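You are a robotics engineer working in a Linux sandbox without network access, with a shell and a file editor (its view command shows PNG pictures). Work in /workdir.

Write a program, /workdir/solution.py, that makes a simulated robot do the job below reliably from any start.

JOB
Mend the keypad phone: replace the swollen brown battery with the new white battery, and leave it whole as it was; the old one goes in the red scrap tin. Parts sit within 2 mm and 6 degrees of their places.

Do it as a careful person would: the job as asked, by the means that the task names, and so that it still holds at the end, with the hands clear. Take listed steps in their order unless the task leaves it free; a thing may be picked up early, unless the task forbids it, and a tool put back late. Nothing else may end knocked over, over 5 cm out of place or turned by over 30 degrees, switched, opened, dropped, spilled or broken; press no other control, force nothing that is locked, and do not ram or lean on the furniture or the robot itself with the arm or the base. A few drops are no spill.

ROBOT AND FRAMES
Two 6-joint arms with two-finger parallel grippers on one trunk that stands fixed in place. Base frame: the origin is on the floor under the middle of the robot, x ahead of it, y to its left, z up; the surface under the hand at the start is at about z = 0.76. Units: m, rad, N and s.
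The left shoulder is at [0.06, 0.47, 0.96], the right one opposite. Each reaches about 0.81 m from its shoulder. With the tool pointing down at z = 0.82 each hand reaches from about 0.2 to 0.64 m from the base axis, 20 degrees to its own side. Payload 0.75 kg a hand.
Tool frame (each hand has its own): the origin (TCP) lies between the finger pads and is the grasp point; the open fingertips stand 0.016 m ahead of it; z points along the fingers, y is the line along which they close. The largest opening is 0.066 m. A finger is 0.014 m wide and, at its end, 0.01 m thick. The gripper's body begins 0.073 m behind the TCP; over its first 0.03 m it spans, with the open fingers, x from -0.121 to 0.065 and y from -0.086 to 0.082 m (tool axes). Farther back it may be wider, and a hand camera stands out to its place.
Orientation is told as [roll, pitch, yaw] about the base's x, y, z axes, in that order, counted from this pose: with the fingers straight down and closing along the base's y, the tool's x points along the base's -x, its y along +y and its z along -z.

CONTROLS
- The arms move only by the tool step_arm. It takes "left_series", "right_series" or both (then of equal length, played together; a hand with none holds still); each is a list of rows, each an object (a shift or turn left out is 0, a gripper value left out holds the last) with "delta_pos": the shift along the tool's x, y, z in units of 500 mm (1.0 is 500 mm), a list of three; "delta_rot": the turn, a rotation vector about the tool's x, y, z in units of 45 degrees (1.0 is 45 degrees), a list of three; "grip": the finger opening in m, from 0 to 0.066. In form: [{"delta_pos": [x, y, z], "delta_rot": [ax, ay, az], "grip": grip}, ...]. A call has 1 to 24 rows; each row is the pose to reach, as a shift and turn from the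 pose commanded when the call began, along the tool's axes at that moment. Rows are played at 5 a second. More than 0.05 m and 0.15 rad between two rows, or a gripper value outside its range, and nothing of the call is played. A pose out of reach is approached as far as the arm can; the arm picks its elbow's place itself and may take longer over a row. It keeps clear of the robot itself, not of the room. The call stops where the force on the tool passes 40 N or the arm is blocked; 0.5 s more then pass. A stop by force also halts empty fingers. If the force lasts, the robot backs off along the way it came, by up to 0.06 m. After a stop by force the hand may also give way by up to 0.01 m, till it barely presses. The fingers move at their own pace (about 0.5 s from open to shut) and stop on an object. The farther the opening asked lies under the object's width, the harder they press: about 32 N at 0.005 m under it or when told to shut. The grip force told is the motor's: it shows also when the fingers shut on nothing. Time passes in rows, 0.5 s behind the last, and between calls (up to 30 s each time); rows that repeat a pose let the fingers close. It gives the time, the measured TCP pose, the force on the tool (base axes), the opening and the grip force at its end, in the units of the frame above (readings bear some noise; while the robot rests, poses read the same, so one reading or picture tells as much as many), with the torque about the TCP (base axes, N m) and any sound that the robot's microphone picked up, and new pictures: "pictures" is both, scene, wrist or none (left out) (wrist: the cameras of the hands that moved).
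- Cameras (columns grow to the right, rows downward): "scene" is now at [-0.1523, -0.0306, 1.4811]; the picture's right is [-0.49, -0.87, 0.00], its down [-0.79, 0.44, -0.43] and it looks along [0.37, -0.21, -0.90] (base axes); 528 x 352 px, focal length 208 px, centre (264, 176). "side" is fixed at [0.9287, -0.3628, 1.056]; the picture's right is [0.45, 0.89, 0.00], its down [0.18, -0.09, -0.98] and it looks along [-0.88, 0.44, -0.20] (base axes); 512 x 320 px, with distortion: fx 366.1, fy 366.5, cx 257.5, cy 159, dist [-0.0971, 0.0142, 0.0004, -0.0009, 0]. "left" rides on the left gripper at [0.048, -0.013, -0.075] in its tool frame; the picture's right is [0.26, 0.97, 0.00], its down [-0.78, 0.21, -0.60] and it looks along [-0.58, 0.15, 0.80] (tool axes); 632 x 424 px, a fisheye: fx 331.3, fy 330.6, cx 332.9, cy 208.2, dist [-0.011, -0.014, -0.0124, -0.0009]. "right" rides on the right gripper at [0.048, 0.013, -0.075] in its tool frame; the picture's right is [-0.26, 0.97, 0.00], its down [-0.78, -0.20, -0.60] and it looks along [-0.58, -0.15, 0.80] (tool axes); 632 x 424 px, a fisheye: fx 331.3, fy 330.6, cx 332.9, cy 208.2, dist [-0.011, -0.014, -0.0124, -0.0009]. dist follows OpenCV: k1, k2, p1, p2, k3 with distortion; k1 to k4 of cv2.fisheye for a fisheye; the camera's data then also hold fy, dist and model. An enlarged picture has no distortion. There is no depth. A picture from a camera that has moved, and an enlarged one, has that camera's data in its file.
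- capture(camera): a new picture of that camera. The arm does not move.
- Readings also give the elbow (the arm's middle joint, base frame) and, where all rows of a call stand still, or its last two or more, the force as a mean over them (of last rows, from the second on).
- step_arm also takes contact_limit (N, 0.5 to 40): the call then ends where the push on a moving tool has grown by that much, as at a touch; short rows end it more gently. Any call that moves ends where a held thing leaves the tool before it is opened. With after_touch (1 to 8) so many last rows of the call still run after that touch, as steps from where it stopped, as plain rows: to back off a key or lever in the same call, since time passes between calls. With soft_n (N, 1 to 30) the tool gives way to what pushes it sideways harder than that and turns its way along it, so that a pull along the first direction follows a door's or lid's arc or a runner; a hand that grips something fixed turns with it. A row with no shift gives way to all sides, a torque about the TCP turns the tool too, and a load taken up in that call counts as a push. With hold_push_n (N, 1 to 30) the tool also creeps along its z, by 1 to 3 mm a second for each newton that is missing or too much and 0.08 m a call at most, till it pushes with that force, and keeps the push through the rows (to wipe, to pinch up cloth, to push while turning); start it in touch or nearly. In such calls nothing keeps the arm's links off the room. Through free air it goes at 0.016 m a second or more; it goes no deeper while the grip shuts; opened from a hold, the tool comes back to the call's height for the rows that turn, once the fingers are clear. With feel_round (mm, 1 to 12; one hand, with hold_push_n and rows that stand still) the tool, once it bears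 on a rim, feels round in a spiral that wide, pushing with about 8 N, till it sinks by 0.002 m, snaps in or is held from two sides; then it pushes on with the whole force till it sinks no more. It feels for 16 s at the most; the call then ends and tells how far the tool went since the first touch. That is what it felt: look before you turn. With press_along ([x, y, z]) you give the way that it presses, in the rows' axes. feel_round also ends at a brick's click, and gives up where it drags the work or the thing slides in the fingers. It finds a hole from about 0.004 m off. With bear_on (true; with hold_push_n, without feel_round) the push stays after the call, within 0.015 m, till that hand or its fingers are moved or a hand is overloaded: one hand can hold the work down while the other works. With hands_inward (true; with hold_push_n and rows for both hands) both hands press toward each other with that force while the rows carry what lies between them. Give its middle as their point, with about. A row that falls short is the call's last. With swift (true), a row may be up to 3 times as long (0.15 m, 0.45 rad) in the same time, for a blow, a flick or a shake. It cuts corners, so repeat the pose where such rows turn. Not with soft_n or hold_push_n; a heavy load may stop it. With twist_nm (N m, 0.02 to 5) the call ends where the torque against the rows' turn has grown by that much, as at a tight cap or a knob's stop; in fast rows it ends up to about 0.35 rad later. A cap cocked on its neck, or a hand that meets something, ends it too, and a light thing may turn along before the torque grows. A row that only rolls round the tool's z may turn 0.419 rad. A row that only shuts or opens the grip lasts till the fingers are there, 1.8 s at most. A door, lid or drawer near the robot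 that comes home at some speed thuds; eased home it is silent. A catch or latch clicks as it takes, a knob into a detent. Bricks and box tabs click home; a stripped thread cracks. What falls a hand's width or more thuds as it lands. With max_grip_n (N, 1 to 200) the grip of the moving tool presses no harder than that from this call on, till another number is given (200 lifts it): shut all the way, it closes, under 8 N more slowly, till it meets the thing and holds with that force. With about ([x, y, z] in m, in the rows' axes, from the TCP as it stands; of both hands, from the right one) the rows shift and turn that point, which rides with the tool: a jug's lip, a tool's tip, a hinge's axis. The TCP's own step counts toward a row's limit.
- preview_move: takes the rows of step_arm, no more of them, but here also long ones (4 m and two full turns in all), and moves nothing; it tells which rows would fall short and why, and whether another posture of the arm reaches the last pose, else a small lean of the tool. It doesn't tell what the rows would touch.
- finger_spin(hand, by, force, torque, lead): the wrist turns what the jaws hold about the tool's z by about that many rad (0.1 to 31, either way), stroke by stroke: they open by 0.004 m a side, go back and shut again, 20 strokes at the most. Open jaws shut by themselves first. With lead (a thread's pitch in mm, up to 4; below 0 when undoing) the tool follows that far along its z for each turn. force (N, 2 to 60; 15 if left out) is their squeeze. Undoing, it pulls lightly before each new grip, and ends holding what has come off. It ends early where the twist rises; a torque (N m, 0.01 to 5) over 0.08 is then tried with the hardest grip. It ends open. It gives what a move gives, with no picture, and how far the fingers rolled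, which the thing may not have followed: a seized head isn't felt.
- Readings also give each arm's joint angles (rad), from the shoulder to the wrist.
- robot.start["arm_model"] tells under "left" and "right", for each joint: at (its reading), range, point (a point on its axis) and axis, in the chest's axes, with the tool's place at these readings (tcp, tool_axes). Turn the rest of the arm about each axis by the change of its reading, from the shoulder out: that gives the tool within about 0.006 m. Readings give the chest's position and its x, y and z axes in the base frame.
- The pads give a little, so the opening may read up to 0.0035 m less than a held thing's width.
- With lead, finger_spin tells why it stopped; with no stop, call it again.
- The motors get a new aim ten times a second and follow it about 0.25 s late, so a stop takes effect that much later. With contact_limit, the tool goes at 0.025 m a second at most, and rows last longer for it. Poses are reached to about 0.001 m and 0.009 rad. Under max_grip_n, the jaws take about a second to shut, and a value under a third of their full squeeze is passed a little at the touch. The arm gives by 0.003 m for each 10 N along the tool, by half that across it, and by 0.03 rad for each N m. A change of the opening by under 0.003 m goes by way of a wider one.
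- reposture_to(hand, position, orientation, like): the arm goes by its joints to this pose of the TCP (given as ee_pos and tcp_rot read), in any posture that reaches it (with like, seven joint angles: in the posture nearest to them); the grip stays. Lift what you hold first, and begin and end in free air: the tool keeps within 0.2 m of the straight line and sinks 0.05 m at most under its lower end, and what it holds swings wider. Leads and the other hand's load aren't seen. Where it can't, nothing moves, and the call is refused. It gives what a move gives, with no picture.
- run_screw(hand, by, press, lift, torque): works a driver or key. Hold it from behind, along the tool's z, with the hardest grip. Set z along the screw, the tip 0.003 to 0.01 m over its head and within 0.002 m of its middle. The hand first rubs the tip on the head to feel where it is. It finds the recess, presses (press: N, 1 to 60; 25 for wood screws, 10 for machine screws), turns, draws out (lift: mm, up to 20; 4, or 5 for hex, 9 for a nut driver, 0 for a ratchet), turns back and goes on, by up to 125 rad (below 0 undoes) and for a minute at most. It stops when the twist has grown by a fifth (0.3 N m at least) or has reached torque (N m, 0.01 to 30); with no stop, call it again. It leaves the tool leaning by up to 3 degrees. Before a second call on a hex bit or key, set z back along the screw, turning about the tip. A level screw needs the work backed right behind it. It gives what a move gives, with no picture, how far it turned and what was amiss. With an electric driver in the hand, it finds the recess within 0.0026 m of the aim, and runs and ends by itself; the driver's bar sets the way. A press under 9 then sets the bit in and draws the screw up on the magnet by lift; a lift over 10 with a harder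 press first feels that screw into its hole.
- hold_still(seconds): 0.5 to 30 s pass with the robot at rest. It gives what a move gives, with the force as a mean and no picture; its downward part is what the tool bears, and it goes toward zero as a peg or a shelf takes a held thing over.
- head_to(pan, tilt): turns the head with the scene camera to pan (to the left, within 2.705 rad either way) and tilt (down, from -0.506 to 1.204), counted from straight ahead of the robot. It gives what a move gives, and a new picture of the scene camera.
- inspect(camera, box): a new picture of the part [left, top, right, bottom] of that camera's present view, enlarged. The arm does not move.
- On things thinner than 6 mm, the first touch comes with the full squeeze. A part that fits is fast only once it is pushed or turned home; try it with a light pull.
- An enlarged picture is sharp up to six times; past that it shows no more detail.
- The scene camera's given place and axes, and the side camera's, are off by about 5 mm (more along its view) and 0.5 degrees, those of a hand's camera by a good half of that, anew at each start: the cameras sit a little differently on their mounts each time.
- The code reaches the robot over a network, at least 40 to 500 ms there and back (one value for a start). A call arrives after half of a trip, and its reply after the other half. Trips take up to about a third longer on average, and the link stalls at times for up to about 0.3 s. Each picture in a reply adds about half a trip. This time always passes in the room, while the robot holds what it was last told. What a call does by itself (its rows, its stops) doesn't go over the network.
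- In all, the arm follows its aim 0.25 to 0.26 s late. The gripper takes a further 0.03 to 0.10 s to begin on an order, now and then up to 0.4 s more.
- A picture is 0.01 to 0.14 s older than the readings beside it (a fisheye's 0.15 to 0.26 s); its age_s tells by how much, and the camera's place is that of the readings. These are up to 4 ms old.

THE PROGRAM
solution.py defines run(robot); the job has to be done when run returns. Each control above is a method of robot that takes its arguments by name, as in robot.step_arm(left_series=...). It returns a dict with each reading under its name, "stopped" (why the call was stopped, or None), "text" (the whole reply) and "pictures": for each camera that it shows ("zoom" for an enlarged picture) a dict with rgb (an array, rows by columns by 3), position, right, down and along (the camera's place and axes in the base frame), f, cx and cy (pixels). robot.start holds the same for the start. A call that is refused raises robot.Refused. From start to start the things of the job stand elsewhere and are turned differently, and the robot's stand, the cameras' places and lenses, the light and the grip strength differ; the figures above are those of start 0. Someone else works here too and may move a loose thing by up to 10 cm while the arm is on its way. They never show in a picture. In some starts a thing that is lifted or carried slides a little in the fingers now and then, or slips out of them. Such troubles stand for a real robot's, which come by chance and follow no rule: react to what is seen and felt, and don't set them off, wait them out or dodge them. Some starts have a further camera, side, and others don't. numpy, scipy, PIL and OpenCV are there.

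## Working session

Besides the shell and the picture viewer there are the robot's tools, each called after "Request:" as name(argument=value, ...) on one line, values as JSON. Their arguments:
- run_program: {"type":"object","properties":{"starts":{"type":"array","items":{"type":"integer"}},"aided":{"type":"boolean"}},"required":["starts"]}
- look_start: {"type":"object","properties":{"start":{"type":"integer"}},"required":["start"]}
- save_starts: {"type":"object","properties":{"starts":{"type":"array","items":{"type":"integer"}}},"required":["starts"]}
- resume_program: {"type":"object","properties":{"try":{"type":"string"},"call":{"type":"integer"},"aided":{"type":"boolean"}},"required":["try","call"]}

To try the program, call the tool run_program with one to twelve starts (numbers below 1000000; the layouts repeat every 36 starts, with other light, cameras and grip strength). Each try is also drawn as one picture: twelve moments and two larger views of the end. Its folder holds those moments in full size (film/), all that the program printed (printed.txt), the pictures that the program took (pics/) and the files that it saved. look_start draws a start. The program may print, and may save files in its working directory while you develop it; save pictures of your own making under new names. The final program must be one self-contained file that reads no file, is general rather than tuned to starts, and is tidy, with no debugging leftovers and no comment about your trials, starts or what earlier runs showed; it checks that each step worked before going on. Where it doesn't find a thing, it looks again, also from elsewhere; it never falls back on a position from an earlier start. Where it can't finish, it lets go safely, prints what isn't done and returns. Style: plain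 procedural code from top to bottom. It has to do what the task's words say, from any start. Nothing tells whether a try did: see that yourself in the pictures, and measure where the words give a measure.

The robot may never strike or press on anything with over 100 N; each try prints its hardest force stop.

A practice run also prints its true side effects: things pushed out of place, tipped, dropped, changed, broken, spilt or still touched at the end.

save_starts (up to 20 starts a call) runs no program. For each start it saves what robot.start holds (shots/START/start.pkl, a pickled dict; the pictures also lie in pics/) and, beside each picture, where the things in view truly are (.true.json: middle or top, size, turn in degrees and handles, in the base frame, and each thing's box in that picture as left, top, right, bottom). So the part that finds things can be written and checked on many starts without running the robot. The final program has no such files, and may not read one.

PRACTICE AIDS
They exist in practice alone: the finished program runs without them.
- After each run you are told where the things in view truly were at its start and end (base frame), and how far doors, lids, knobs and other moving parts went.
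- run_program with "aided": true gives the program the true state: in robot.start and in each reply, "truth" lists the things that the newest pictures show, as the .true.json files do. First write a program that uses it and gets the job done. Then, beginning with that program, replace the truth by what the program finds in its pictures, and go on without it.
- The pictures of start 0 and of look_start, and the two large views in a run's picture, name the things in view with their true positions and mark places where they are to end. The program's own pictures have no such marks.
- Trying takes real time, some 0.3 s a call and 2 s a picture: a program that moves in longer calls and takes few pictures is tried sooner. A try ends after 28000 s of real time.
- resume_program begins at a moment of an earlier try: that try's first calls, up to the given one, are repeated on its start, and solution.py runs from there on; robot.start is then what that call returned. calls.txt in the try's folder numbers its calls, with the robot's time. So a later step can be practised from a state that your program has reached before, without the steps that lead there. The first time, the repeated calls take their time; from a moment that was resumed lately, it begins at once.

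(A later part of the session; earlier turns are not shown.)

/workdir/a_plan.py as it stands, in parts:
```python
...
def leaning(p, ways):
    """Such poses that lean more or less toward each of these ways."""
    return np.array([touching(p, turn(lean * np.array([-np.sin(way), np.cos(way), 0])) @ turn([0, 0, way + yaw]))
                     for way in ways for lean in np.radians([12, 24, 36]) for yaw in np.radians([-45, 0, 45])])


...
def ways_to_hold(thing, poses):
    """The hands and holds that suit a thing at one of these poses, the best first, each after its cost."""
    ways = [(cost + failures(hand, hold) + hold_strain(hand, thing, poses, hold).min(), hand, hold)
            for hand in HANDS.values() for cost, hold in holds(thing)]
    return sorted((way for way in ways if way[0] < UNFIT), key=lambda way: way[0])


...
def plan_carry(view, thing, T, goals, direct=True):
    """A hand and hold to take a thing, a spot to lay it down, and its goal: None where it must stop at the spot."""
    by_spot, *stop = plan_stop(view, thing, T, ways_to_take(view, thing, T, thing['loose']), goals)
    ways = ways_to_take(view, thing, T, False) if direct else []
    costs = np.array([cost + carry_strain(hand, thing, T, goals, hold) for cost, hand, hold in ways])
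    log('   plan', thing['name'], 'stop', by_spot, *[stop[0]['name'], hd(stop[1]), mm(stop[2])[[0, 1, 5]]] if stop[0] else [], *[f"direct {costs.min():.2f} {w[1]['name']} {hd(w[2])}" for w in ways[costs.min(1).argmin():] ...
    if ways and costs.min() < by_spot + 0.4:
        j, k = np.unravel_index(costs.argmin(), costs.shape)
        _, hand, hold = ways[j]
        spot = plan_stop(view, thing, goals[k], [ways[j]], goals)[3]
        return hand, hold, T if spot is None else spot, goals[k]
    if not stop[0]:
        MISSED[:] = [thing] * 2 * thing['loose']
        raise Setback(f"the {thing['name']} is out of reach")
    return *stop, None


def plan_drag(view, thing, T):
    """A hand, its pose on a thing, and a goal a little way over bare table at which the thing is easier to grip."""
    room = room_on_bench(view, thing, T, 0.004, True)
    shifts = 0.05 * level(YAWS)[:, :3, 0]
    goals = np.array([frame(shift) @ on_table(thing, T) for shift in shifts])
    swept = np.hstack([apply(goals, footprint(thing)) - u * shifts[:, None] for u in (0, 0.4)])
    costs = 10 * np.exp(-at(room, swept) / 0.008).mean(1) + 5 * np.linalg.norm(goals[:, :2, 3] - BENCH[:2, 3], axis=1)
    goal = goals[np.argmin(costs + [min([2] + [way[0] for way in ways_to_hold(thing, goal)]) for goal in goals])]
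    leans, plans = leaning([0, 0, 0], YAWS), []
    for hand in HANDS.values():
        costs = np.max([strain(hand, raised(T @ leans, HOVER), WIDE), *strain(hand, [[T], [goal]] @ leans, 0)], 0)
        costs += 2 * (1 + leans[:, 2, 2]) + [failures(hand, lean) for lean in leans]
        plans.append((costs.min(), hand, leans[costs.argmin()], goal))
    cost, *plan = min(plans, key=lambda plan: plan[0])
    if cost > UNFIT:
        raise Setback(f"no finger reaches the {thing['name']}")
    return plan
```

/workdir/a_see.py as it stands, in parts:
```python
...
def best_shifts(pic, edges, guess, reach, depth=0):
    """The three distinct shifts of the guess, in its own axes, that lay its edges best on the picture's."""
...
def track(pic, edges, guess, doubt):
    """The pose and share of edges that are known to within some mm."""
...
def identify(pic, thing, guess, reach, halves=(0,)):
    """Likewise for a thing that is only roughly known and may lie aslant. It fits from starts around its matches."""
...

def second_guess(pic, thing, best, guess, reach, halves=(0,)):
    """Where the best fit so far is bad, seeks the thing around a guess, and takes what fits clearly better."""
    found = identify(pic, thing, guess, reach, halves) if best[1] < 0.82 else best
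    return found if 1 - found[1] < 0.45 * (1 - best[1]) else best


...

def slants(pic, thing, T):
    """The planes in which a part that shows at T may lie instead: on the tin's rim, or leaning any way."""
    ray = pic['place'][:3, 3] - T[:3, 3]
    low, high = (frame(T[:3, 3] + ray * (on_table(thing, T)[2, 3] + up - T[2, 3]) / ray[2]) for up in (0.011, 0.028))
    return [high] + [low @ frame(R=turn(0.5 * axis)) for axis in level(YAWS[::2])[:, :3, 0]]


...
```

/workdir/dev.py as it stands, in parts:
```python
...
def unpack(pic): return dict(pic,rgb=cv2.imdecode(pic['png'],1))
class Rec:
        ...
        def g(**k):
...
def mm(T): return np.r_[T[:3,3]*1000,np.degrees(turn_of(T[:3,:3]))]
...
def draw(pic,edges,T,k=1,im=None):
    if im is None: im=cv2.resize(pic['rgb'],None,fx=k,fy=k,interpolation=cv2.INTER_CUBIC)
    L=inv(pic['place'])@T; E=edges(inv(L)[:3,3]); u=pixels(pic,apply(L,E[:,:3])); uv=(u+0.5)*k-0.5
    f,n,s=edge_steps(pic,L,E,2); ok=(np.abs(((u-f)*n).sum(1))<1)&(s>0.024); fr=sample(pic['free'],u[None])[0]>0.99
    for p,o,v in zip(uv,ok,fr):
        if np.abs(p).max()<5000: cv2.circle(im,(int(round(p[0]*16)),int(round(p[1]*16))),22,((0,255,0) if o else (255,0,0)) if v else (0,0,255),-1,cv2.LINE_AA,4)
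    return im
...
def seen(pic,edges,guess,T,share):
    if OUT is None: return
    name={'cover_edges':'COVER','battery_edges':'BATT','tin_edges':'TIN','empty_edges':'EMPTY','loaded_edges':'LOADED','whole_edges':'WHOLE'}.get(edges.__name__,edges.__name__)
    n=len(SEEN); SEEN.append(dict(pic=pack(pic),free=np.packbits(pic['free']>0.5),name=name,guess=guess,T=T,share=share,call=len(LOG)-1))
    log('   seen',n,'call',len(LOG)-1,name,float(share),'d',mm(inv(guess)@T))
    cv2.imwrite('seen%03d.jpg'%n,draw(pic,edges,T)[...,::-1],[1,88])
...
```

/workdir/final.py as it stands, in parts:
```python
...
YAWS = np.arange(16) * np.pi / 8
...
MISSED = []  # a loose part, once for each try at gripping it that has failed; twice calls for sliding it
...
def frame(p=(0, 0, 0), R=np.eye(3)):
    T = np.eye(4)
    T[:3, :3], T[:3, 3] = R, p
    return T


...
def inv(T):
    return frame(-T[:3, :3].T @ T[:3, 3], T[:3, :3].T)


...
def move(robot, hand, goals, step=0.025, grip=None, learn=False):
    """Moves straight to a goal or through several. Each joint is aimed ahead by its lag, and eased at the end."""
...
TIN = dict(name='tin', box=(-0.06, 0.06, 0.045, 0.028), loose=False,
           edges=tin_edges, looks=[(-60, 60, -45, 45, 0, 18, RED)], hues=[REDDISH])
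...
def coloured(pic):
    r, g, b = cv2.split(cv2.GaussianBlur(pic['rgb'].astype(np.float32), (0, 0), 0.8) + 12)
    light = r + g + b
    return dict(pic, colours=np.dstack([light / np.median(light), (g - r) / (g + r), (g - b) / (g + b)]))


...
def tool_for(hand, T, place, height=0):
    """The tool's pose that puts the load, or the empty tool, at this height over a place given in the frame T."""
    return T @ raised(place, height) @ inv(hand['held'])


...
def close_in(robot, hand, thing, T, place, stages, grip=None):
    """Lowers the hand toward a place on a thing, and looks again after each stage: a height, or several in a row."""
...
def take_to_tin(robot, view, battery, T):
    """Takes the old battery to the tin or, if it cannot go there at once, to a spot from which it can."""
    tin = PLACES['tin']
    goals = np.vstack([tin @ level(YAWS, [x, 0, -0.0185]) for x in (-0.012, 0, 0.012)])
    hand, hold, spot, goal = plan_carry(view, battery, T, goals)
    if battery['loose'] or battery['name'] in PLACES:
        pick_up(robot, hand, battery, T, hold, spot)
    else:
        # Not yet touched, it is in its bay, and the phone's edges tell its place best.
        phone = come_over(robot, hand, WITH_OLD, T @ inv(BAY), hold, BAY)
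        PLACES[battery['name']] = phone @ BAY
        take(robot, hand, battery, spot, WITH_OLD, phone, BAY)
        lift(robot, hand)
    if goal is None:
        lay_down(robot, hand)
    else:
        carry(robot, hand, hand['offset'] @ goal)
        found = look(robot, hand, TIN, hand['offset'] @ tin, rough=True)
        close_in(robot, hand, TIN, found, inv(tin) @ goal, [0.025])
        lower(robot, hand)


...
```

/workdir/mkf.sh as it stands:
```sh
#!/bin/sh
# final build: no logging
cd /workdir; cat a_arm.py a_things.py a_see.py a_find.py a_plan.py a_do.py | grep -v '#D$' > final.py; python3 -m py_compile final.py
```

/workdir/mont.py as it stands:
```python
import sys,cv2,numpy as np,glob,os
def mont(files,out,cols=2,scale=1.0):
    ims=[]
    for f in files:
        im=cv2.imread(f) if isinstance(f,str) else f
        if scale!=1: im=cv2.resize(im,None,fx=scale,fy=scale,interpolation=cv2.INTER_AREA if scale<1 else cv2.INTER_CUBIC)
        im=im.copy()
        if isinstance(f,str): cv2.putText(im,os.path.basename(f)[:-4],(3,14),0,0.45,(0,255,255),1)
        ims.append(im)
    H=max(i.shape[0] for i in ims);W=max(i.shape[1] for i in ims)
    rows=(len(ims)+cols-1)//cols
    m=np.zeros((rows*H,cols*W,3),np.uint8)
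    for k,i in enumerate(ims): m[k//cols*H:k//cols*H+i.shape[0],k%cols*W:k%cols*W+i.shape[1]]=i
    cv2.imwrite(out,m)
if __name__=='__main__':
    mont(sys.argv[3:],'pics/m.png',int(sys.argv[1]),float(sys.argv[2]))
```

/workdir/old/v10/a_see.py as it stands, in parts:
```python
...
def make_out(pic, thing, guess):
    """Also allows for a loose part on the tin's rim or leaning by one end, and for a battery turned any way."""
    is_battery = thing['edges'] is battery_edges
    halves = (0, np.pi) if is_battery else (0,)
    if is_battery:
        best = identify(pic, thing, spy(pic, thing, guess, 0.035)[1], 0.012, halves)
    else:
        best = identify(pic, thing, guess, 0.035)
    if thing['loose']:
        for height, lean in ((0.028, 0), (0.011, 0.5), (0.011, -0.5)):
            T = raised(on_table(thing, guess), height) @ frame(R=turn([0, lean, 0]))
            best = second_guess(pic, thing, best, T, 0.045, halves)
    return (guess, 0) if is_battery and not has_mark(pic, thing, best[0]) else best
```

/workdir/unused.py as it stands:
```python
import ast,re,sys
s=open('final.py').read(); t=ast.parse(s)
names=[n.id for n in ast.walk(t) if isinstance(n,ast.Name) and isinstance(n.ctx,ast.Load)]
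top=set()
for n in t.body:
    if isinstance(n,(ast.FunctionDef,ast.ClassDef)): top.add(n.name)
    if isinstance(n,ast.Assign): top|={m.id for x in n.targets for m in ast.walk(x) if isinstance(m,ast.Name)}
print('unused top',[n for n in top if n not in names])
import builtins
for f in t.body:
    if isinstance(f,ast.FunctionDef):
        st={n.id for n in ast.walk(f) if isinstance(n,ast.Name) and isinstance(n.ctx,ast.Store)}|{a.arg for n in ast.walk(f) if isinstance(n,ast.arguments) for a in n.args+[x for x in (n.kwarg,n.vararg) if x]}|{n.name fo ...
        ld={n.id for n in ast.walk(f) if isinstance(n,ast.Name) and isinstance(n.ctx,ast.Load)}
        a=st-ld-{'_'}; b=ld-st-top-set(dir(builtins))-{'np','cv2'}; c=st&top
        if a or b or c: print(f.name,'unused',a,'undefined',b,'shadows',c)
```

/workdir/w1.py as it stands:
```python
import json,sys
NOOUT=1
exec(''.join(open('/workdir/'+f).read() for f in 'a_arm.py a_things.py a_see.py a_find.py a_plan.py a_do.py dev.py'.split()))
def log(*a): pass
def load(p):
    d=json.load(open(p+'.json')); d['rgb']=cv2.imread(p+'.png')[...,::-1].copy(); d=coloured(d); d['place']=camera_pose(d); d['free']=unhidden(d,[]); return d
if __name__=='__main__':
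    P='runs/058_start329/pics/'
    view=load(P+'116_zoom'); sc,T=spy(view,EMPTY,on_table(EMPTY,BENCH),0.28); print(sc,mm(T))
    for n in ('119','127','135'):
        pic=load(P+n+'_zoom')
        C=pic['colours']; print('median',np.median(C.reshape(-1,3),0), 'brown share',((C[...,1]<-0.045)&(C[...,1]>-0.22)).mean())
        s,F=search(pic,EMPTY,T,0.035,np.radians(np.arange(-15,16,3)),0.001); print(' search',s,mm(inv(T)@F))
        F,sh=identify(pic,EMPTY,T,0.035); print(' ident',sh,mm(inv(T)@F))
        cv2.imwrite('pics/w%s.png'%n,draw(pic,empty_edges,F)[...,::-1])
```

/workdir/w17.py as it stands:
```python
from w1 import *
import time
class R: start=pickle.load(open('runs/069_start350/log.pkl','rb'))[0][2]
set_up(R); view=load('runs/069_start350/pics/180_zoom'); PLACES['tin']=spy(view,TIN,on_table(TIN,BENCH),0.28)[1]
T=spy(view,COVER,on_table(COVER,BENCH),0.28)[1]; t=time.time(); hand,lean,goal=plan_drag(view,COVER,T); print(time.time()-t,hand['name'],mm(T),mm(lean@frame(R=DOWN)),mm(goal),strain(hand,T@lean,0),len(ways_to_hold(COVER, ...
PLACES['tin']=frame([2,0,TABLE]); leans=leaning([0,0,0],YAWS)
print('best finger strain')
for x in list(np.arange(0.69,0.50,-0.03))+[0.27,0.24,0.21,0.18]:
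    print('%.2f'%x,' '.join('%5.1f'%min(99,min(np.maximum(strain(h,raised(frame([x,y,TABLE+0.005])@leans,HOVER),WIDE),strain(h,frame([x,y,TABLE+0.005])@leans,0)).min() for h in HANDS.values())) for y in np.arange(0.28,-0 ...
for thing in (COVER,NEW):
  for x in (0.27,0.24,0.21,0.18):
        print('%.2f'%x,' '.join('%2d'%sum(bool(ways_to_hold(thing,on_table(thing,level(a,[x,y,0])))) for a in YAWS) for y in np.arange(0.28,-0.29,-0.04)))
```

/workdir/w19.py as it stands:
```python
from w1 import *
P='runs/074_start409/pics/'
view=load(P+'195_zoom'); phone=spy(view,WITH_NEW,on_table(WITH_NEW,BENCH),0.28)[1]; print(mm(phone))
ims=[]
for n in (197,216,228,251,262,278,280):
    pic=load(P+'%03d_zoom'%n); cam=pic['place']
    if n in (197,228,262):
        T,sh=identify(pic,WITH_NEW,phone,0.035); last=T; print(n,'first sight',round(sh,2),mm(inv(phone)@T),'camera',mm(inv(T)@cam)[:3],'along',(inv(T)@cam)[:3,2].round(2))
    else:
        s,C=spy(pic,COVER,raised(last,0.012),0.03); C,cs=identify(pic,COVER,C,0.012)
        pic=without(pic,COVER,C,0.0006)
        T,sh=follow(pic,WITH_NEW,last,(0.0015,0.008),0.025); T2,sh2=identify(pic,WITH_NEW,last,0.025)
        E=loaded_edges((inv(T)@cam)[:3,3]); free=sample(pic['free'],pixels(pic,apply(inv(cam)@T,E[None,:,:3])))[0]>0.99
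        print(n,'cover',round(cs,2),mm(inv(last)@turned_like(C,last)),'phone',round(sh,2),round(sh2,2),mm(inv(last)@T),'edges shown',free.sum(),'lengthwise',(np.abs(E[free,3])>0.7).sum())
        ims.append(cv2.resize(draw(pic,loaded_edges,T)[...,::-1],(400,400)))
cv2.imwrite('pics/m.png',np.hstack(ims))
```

View /workdir/pics/m0.png

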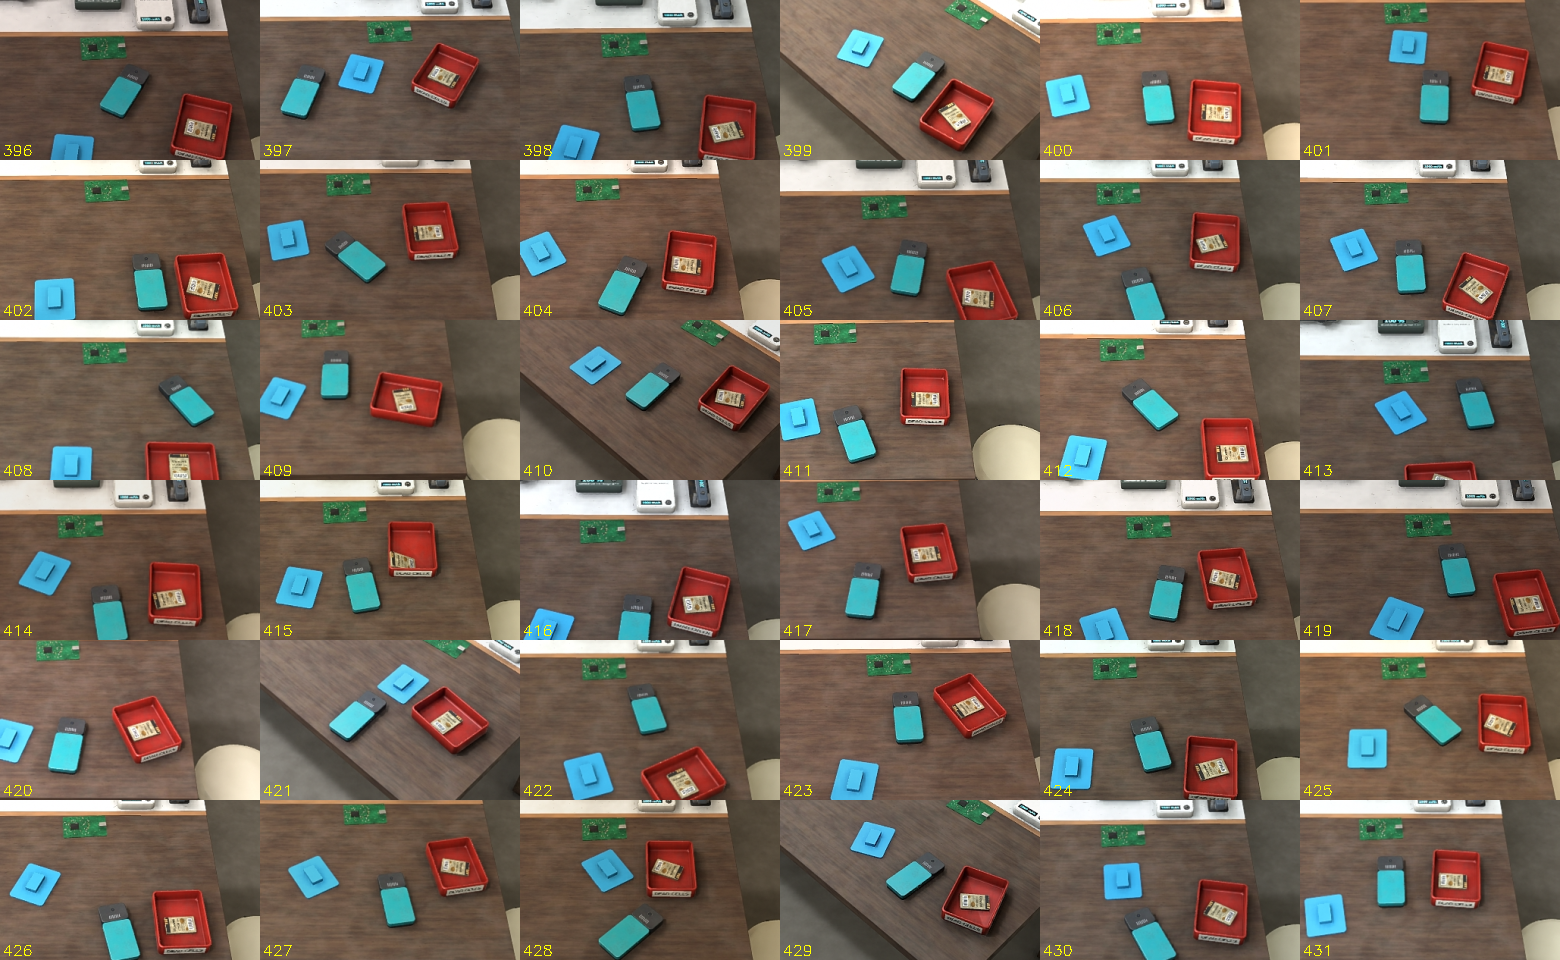

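View /workdir/pics/m.png

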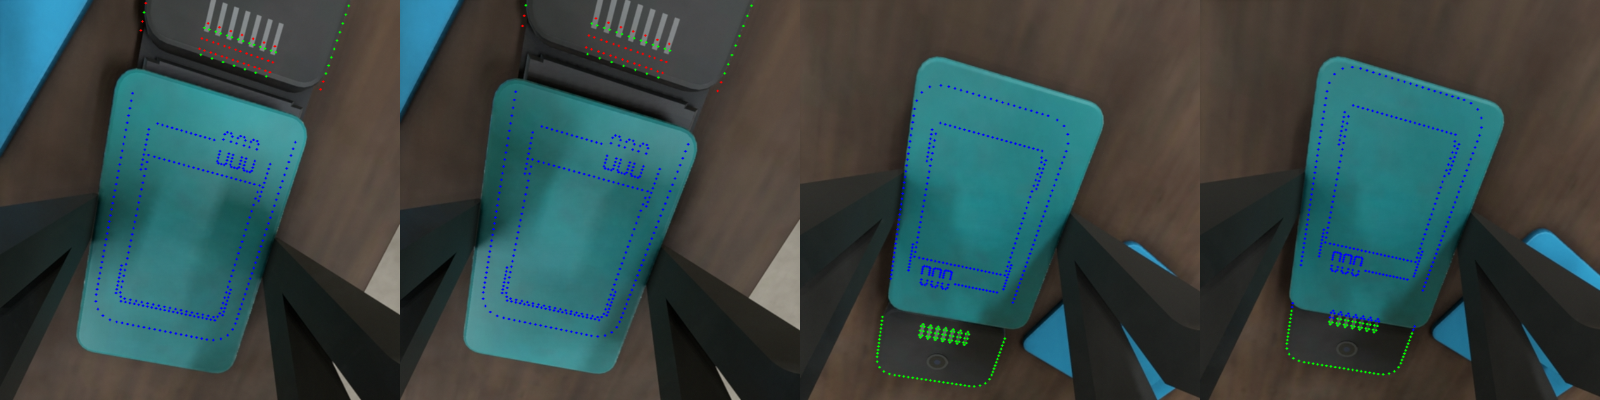

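```bash
cd /workdir && export OMP_NUM_THREADS=1 && sed -n 39,44p dev.py && python3 - <<'EOF'
s=open('a_see.py').read()
a=s.index('def second_guess'); b=s.index('def slants')
s=s[:a]+'''def preferred(first, second):
    """The first of two fits, unless the second is clearly better."""
    return second if 1 - second[1] < 0.45 * (1 - first[1]) else first


def second_guess(pic, thing, best, guess, reach, halves=(0,)):
    """Where the best fit so far is bad, seeks the thing by its looks around a guess."""
    return preferred(best, identify(pic, thing, guess, reach, halves)) if best[1] < 0.82 else best


def follow(pic, thing, guess, doubt, reach):
    """The pose and share of a thing that was seen before. Where little of it shows, only its edges find it again."""
    edges = thing['edges']
    best = second_guess(pic, thing, track(pic, edges, guess, doubt), guess, reach)
    if best[1] < 0.6:
        return preferred(best, track(pic, edges, guess @ frame(best_shifts(pic, edges, guess, 0.012)[0]), doubt))
    return best


'''+s[b:]
open('a_see.py','w').write(s)

s=open('a_plan.py').read()
s=s.replace("""        MISSED[:] = [thing] * 2 * thing['loose']
""","""        if thing['loose']:
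            MISSED[:] = [thing, thing]
""")
s=s.replace("""    goal = goals[np.argmin(costs + [min([2] + [way[0] for way in ways_to_hold(thing, goal)]) for goal in goals])]
    leans, plans = leaning([0, 0, 0], YAWS), []
""","""    costs += [min((way[0] for way in ways_to_hold(thing, goal)), default=2) for goal in goals]
    goal, leans, plans = goals[costs.argmin()], leaning([0, 0, 0], YAWS), []
""")
open('a_plan.py','w').write(s)
EOF
python3 w19.py; python3 w17.py | head -1
```

```text
def seen(pic,edges,guess,T,share):
    if OUT is None: return
    name={'cover_edges':'COVER','battery_edges':'BATT','tin_edges':'TIN','empty_edges':'EMPTY','loaded_edges':'LOADED','whole_edges':'WHOLE'}.get(edges.__name__,edges.__name__)
    n=len(SEEN); SEEN.append(dict(pic=pack(pic),free=np.packbits(pic['free']>0.5),name=name,guess=guess,T=T,share=share,call=len(LOG)-1))
    log('   seen',n,'call',len(LOG)-1,name,float(share),'d',mm(inv(guess)@T))
    cv2.imwrite('seen%03d.jpg'%n,draw(pic,edges,T)[...,::-1],[1,88])
[375.91 193.33 776.     0.     0.   -87.  ]
197 first sight 0.9 [-13.59 -11.13  -7.43   2.85   4.31  -5.58] camera [ 18.14  29.1  148.5 ] along [-0.22 -0.23 -0.95]
216 cover 0.9 [-0.62 -1.15 12.1  -0.26  0.03  0.1 ] phone 0.98 0.32 [ 7.27 -3.41  2.99 -0.13 -0.32 -0.44] edges shown 64 lengthwise 51
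228 first sight 0.84 [-12.4   -7.03  -3.18   3.26   3.8   -5.28] camera [ 33.35  30.58 141.67] along [-0.37 -0.25 -0.89]
251 cover 0.9 [-1.21 -0.46 10.59  0.24  0.33  0.09] phone 0.98 0.32 [ 7.05 -2.72  1.21 -0.19 -0.16 -0.4 ] edges shown 59 lengthwise 48
262 first sight 0.87 [-3.83 -6.72 -0.24  3.89  3.56 -5.28] camera [-41.89  -2.38 132.22] along [ 0.48  0.14 -0.87]
278 cover 0.9 [-2.53 -2.28 11.93  0.24  0.16  0.07] phone 0.99 0.98 [ 4.36 -4.68  1.86  0.26 -0.48 -0.26] edges shown 106 lengthwise 70
280 cover 0.89 [ 4.28 -2.47 12.93  0.08 -0.71  0.05] phone 0.99 0.99 [ 5.86 -2.44  1.78  0.48 -0.68 -0.25] edges shown 79 lengthwise 50
0.3414921760559082 right [ 588.61 -130.58  768.5     0.      0.     99.  ] [ -0.84  -1.64  18.05 -24.94   4.96  66.46] [ 538.61 -130.58  768.5     0.      0.     99.  ] 0.03253157761851626 6
```

```bash
cd /workdir && export OMP_NUM_THREADS=1 && sed -i 's/default=2) for goal in goals/default=4) for goal in goals/' a_plan.py && cat > w20.py <<'EOF'
from w1 import *
import glob
ED={'COVER':cover_edges,'BATT':battery_edges,'TIN':tin_edges,'EMPTY':empty_edges,'LOADED':loaded_edges,'WHOLE':whole_edges}
ims=[]; n=0
for d in sorted(glob.glob('runs/0[3-7]*_start*')):
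    if int(d[5:8])<37: continue
    try: S=pickle.load(open(d+'/seen.pkl','rb'))
    except Exception: continue
    for k,s in enumerate(S[:-1]):
        t=S[k+1]
        if s['name'] in ED and s['share']<0.6 and t['call']==s['call'] and t['name']==s['name'] and np.allclose(t['guess'],s['guess']) and t['share']<0.8:
            pic=coloured(unpack(s['pic'])); h,w=pic['rgb'].shape[:2]; pic['free']=np.unpackbits(s['free'])[:h*w].reshape(h,w).astype(np.float32)
            e=ED[s['name']]; g=s['guess']; doubt=(0.003,0.03) if s['name'] in('COVER','BATT') else (0.0015,0.008)
            T,sh=track(pic,e,g@frame(best_shifts(pic,e,g,0.012)[0]),doubt); n+=1
            ok=1-sh<0.45*(1-s['share'])
            print(d[5:],k,s['name'],'%.2f %.2f -> %.2f'%(s['share'],t['share'],sh),mm(inv(g)@T)[:3].round(1),'TAKEN' if ok else '')
            if ok: ims.append(cv2.resize(draw(pic,e,T)[...,::-1],(320,320)))
print(n,len(ims))
if ims:
    while len(ims)%5: ims.append(ims[0]*0)
    cv2.imwrite('pics/m.png',np.vstack([np.hstack(ims[k:k+5]) for k in range(0,len(ims),5)]))
EOF
python3 w20.py | tail -50
```

```text
039_start13 18 COVER 0.00 0.00 -> 0.00 [ 6.6 -5.4  0. ] 
046_start50 28 BATT 0.46 0.51 -> 0.47 [ 1.  -0.3  0.2] 
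048_start50 146 COVER 0.00 0.00 -> 0.14 [11.3  5.9 -0.3] 
048_start73 36 BATT 0.60 0.60 -> 0.61 [-3.3  0.3  0.1] 
048_start79 25 LOADED 0.56 0.56 -> 0.56 [0.4 0.4 0. ] 
048_start79 27 LOADED 0.59 0.54 -> 0.59 [-0.3  0.1 -0.3] 
049_start50 49 BATT 0.53 0.65 -> 0.53 [-5.2 -0.   0.3] 
049_start85 23 LOADED 0.57 0.58 -> 0.57 [-0.3  0.2 -0. ] 
049_start90 30 LOADED 0.56 0.56 -> 0.56 [ 0.1  0.2 -0.8] 
057_start97 56 TIN 0.20 0.61 -> 0.53 [11.2  2.8 -0.3] 
069_start348 29 TIN 0.59 0.54 -> 0.58 [ 0.4  0.2 -0.9] 
069_start349 35 BATT 0.00 0.00 -> 0.00 [ -0.6 -12.    0. ] 
069_start349 89 EMPTY 0.60 0.60 -> 0.60 [-0.3  0.6  0.3] 
069_start351 29 TIN 0.50 0.53 -> 0.51 [-1. -1. -1.] 
069_start353 19 LOADED 0.58 0.58 -> 0.58 [ 0.1 -0.9  0.2] 
072_start329 33 BATT 0.55 0.74 -> 0.46 [-4.9 -0.1 -0.7] 
072_start329 49 BATT 0.54 0.79 -> 0.53 [-5.8 -0.1  1.6] 
072_start350 22 LOADED 0.56 0.56 -> 0.56 [-0.5 -0.6 -1. ] 
18 0
```

```bash
cd /workdir && grep -h "seen.* TIN " runs/069*/out.txt runs/072*/out.txt | awk '{print $6}' | sort -n | tr '\n' ' '; python3 mont.py 4 0.6 runs/069_start348/seen029.jpg runs/069_start351/seen029.jpg runs/069_start348/seen027.jpg runs/069_start351/seen027.jpg
```

```text
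0.5 0.526 0.537 0.592 0.758 0.76 0.834 0.854 0.857 0.858 0.863 0.876 0.882 0.883 0.891 0.912 0.92 0.921 0.929 0.929 0.933 0.937 0.939 0.952 0.957 0.969 0.973 0.973 0.984 0.984 0.984 0.992 1.0 1.0 1.0 1.0 1.0 1.0 1.0 1.0 1.0 1.0 
```

View /workdir/pics/m.png

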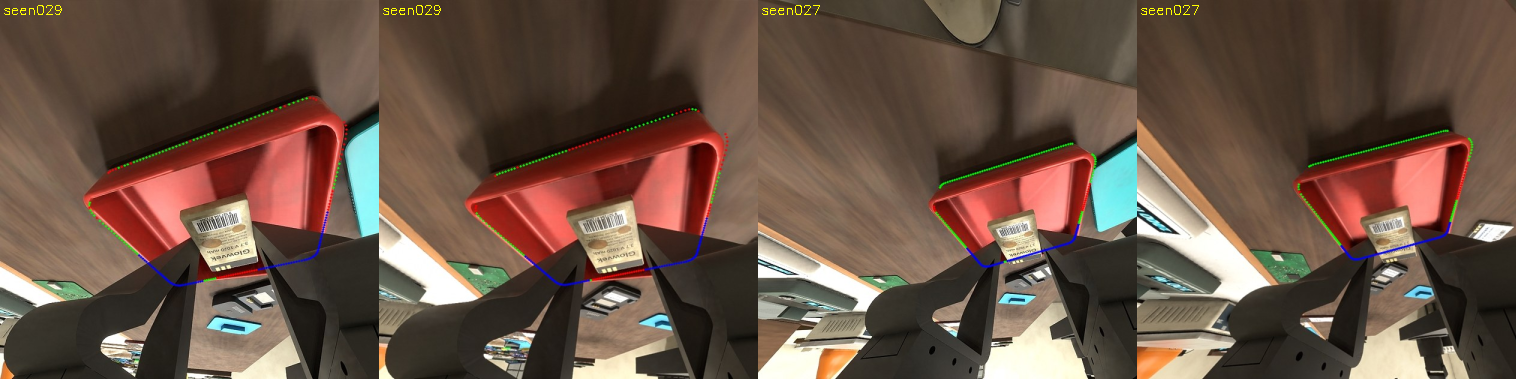

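```bash
cd /workdir && python3 - <<'EOF'
s=open('a_do.py').read()
old="        close_in(robot, hand, TIN, found, inv(tin) @ goal, [0.025])\n"
assert old in s
s=s.replace(old,"        move(robot, hand, tool_for(hand, found, inv(tin) @ goal, 0.025), 0.006)\n")
open('a_do.py','w').write(s)
EOF
./mkf.sh && cp final.py solution.py && mkdir -p old/v13 && cp a_*.py final.py old/v13/ && python3 unused.py; awk 'length>120' final.py; diff old/v12/final.py final.py
```

```text
unused top ['run']
find_camera unused {'eye'} undefined set() shadows set()
sight unused {None} undefined set() shadows set()
665a666,670
> def preferred(first, second):
>     """The first of two fits, unless the second is clearly better."""
>     return second if 1 - second[1] < 0.45 * (1 - first[1]) else first
> 
> 
667,669c672,673
<     """Where the best fit so far is bad, seeks the thing around a guess, and takes what fits clearly better."""
<     found = identify(pic, thing, guess, reach, halves) if best[1] < 0.82 else best
<     return found if 1 - found[1] < 0.45 * (1 - best[1]) else best
---
>     """Where the best fit so far is bad, seeks the thing by its looks around a guess."""
>     return preferred(best, identify(pic, thing, guess, reach, halves)) if best[1] < 0.82 else best
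673c677,682
<     return second_guess(pic, thing, track(pic, thing['edges'], guess, doubt), guess, reach)
---
>     """The pose and share of a thing that was seen before. Where little of it shows, only its edges find it again."""
>     edges = thing['edges']
>     best = second_guess(pic, thing, track(pic, edges, guess, doubt), guess, reach)
>     if best[1] < 0.6:
>         return preferred(best, track(pic, edges, guess @ frame(best_shifts(pic, edges, guess, 0.012)[0]), doubt))
>     return best
1089c1098,1099
<         MISSED[:] = [thing] * 2 * thing['loose']
---
>         if thing['loose']:
>             MISSED[:] = [thing, thing]
1101,1102c1111,1112
<     goal = goals[np.argmin(costs + [min([2] + [way[0] for way in ways_to_hold(thing, goal)]) for goal in goals])]
<     leans, plans = leaning([0, 0, 0], YAWS), []
---
>     costs += [min((way[0] for way in ways_to_hold(thing, goal)), default=4) for goal in goals]
>     goal, leans, plans = goals[costs.argmin()], leaning([0, 0, 0], YAWS), []
1384c1394
<         close_in(robot, hand, TIN, found, inv(tin) @ goal, [0.025])
---
>         move(robot, hand, tool_for(hand, found, inv(tin) @ goal, 0.025), 0.006)
```

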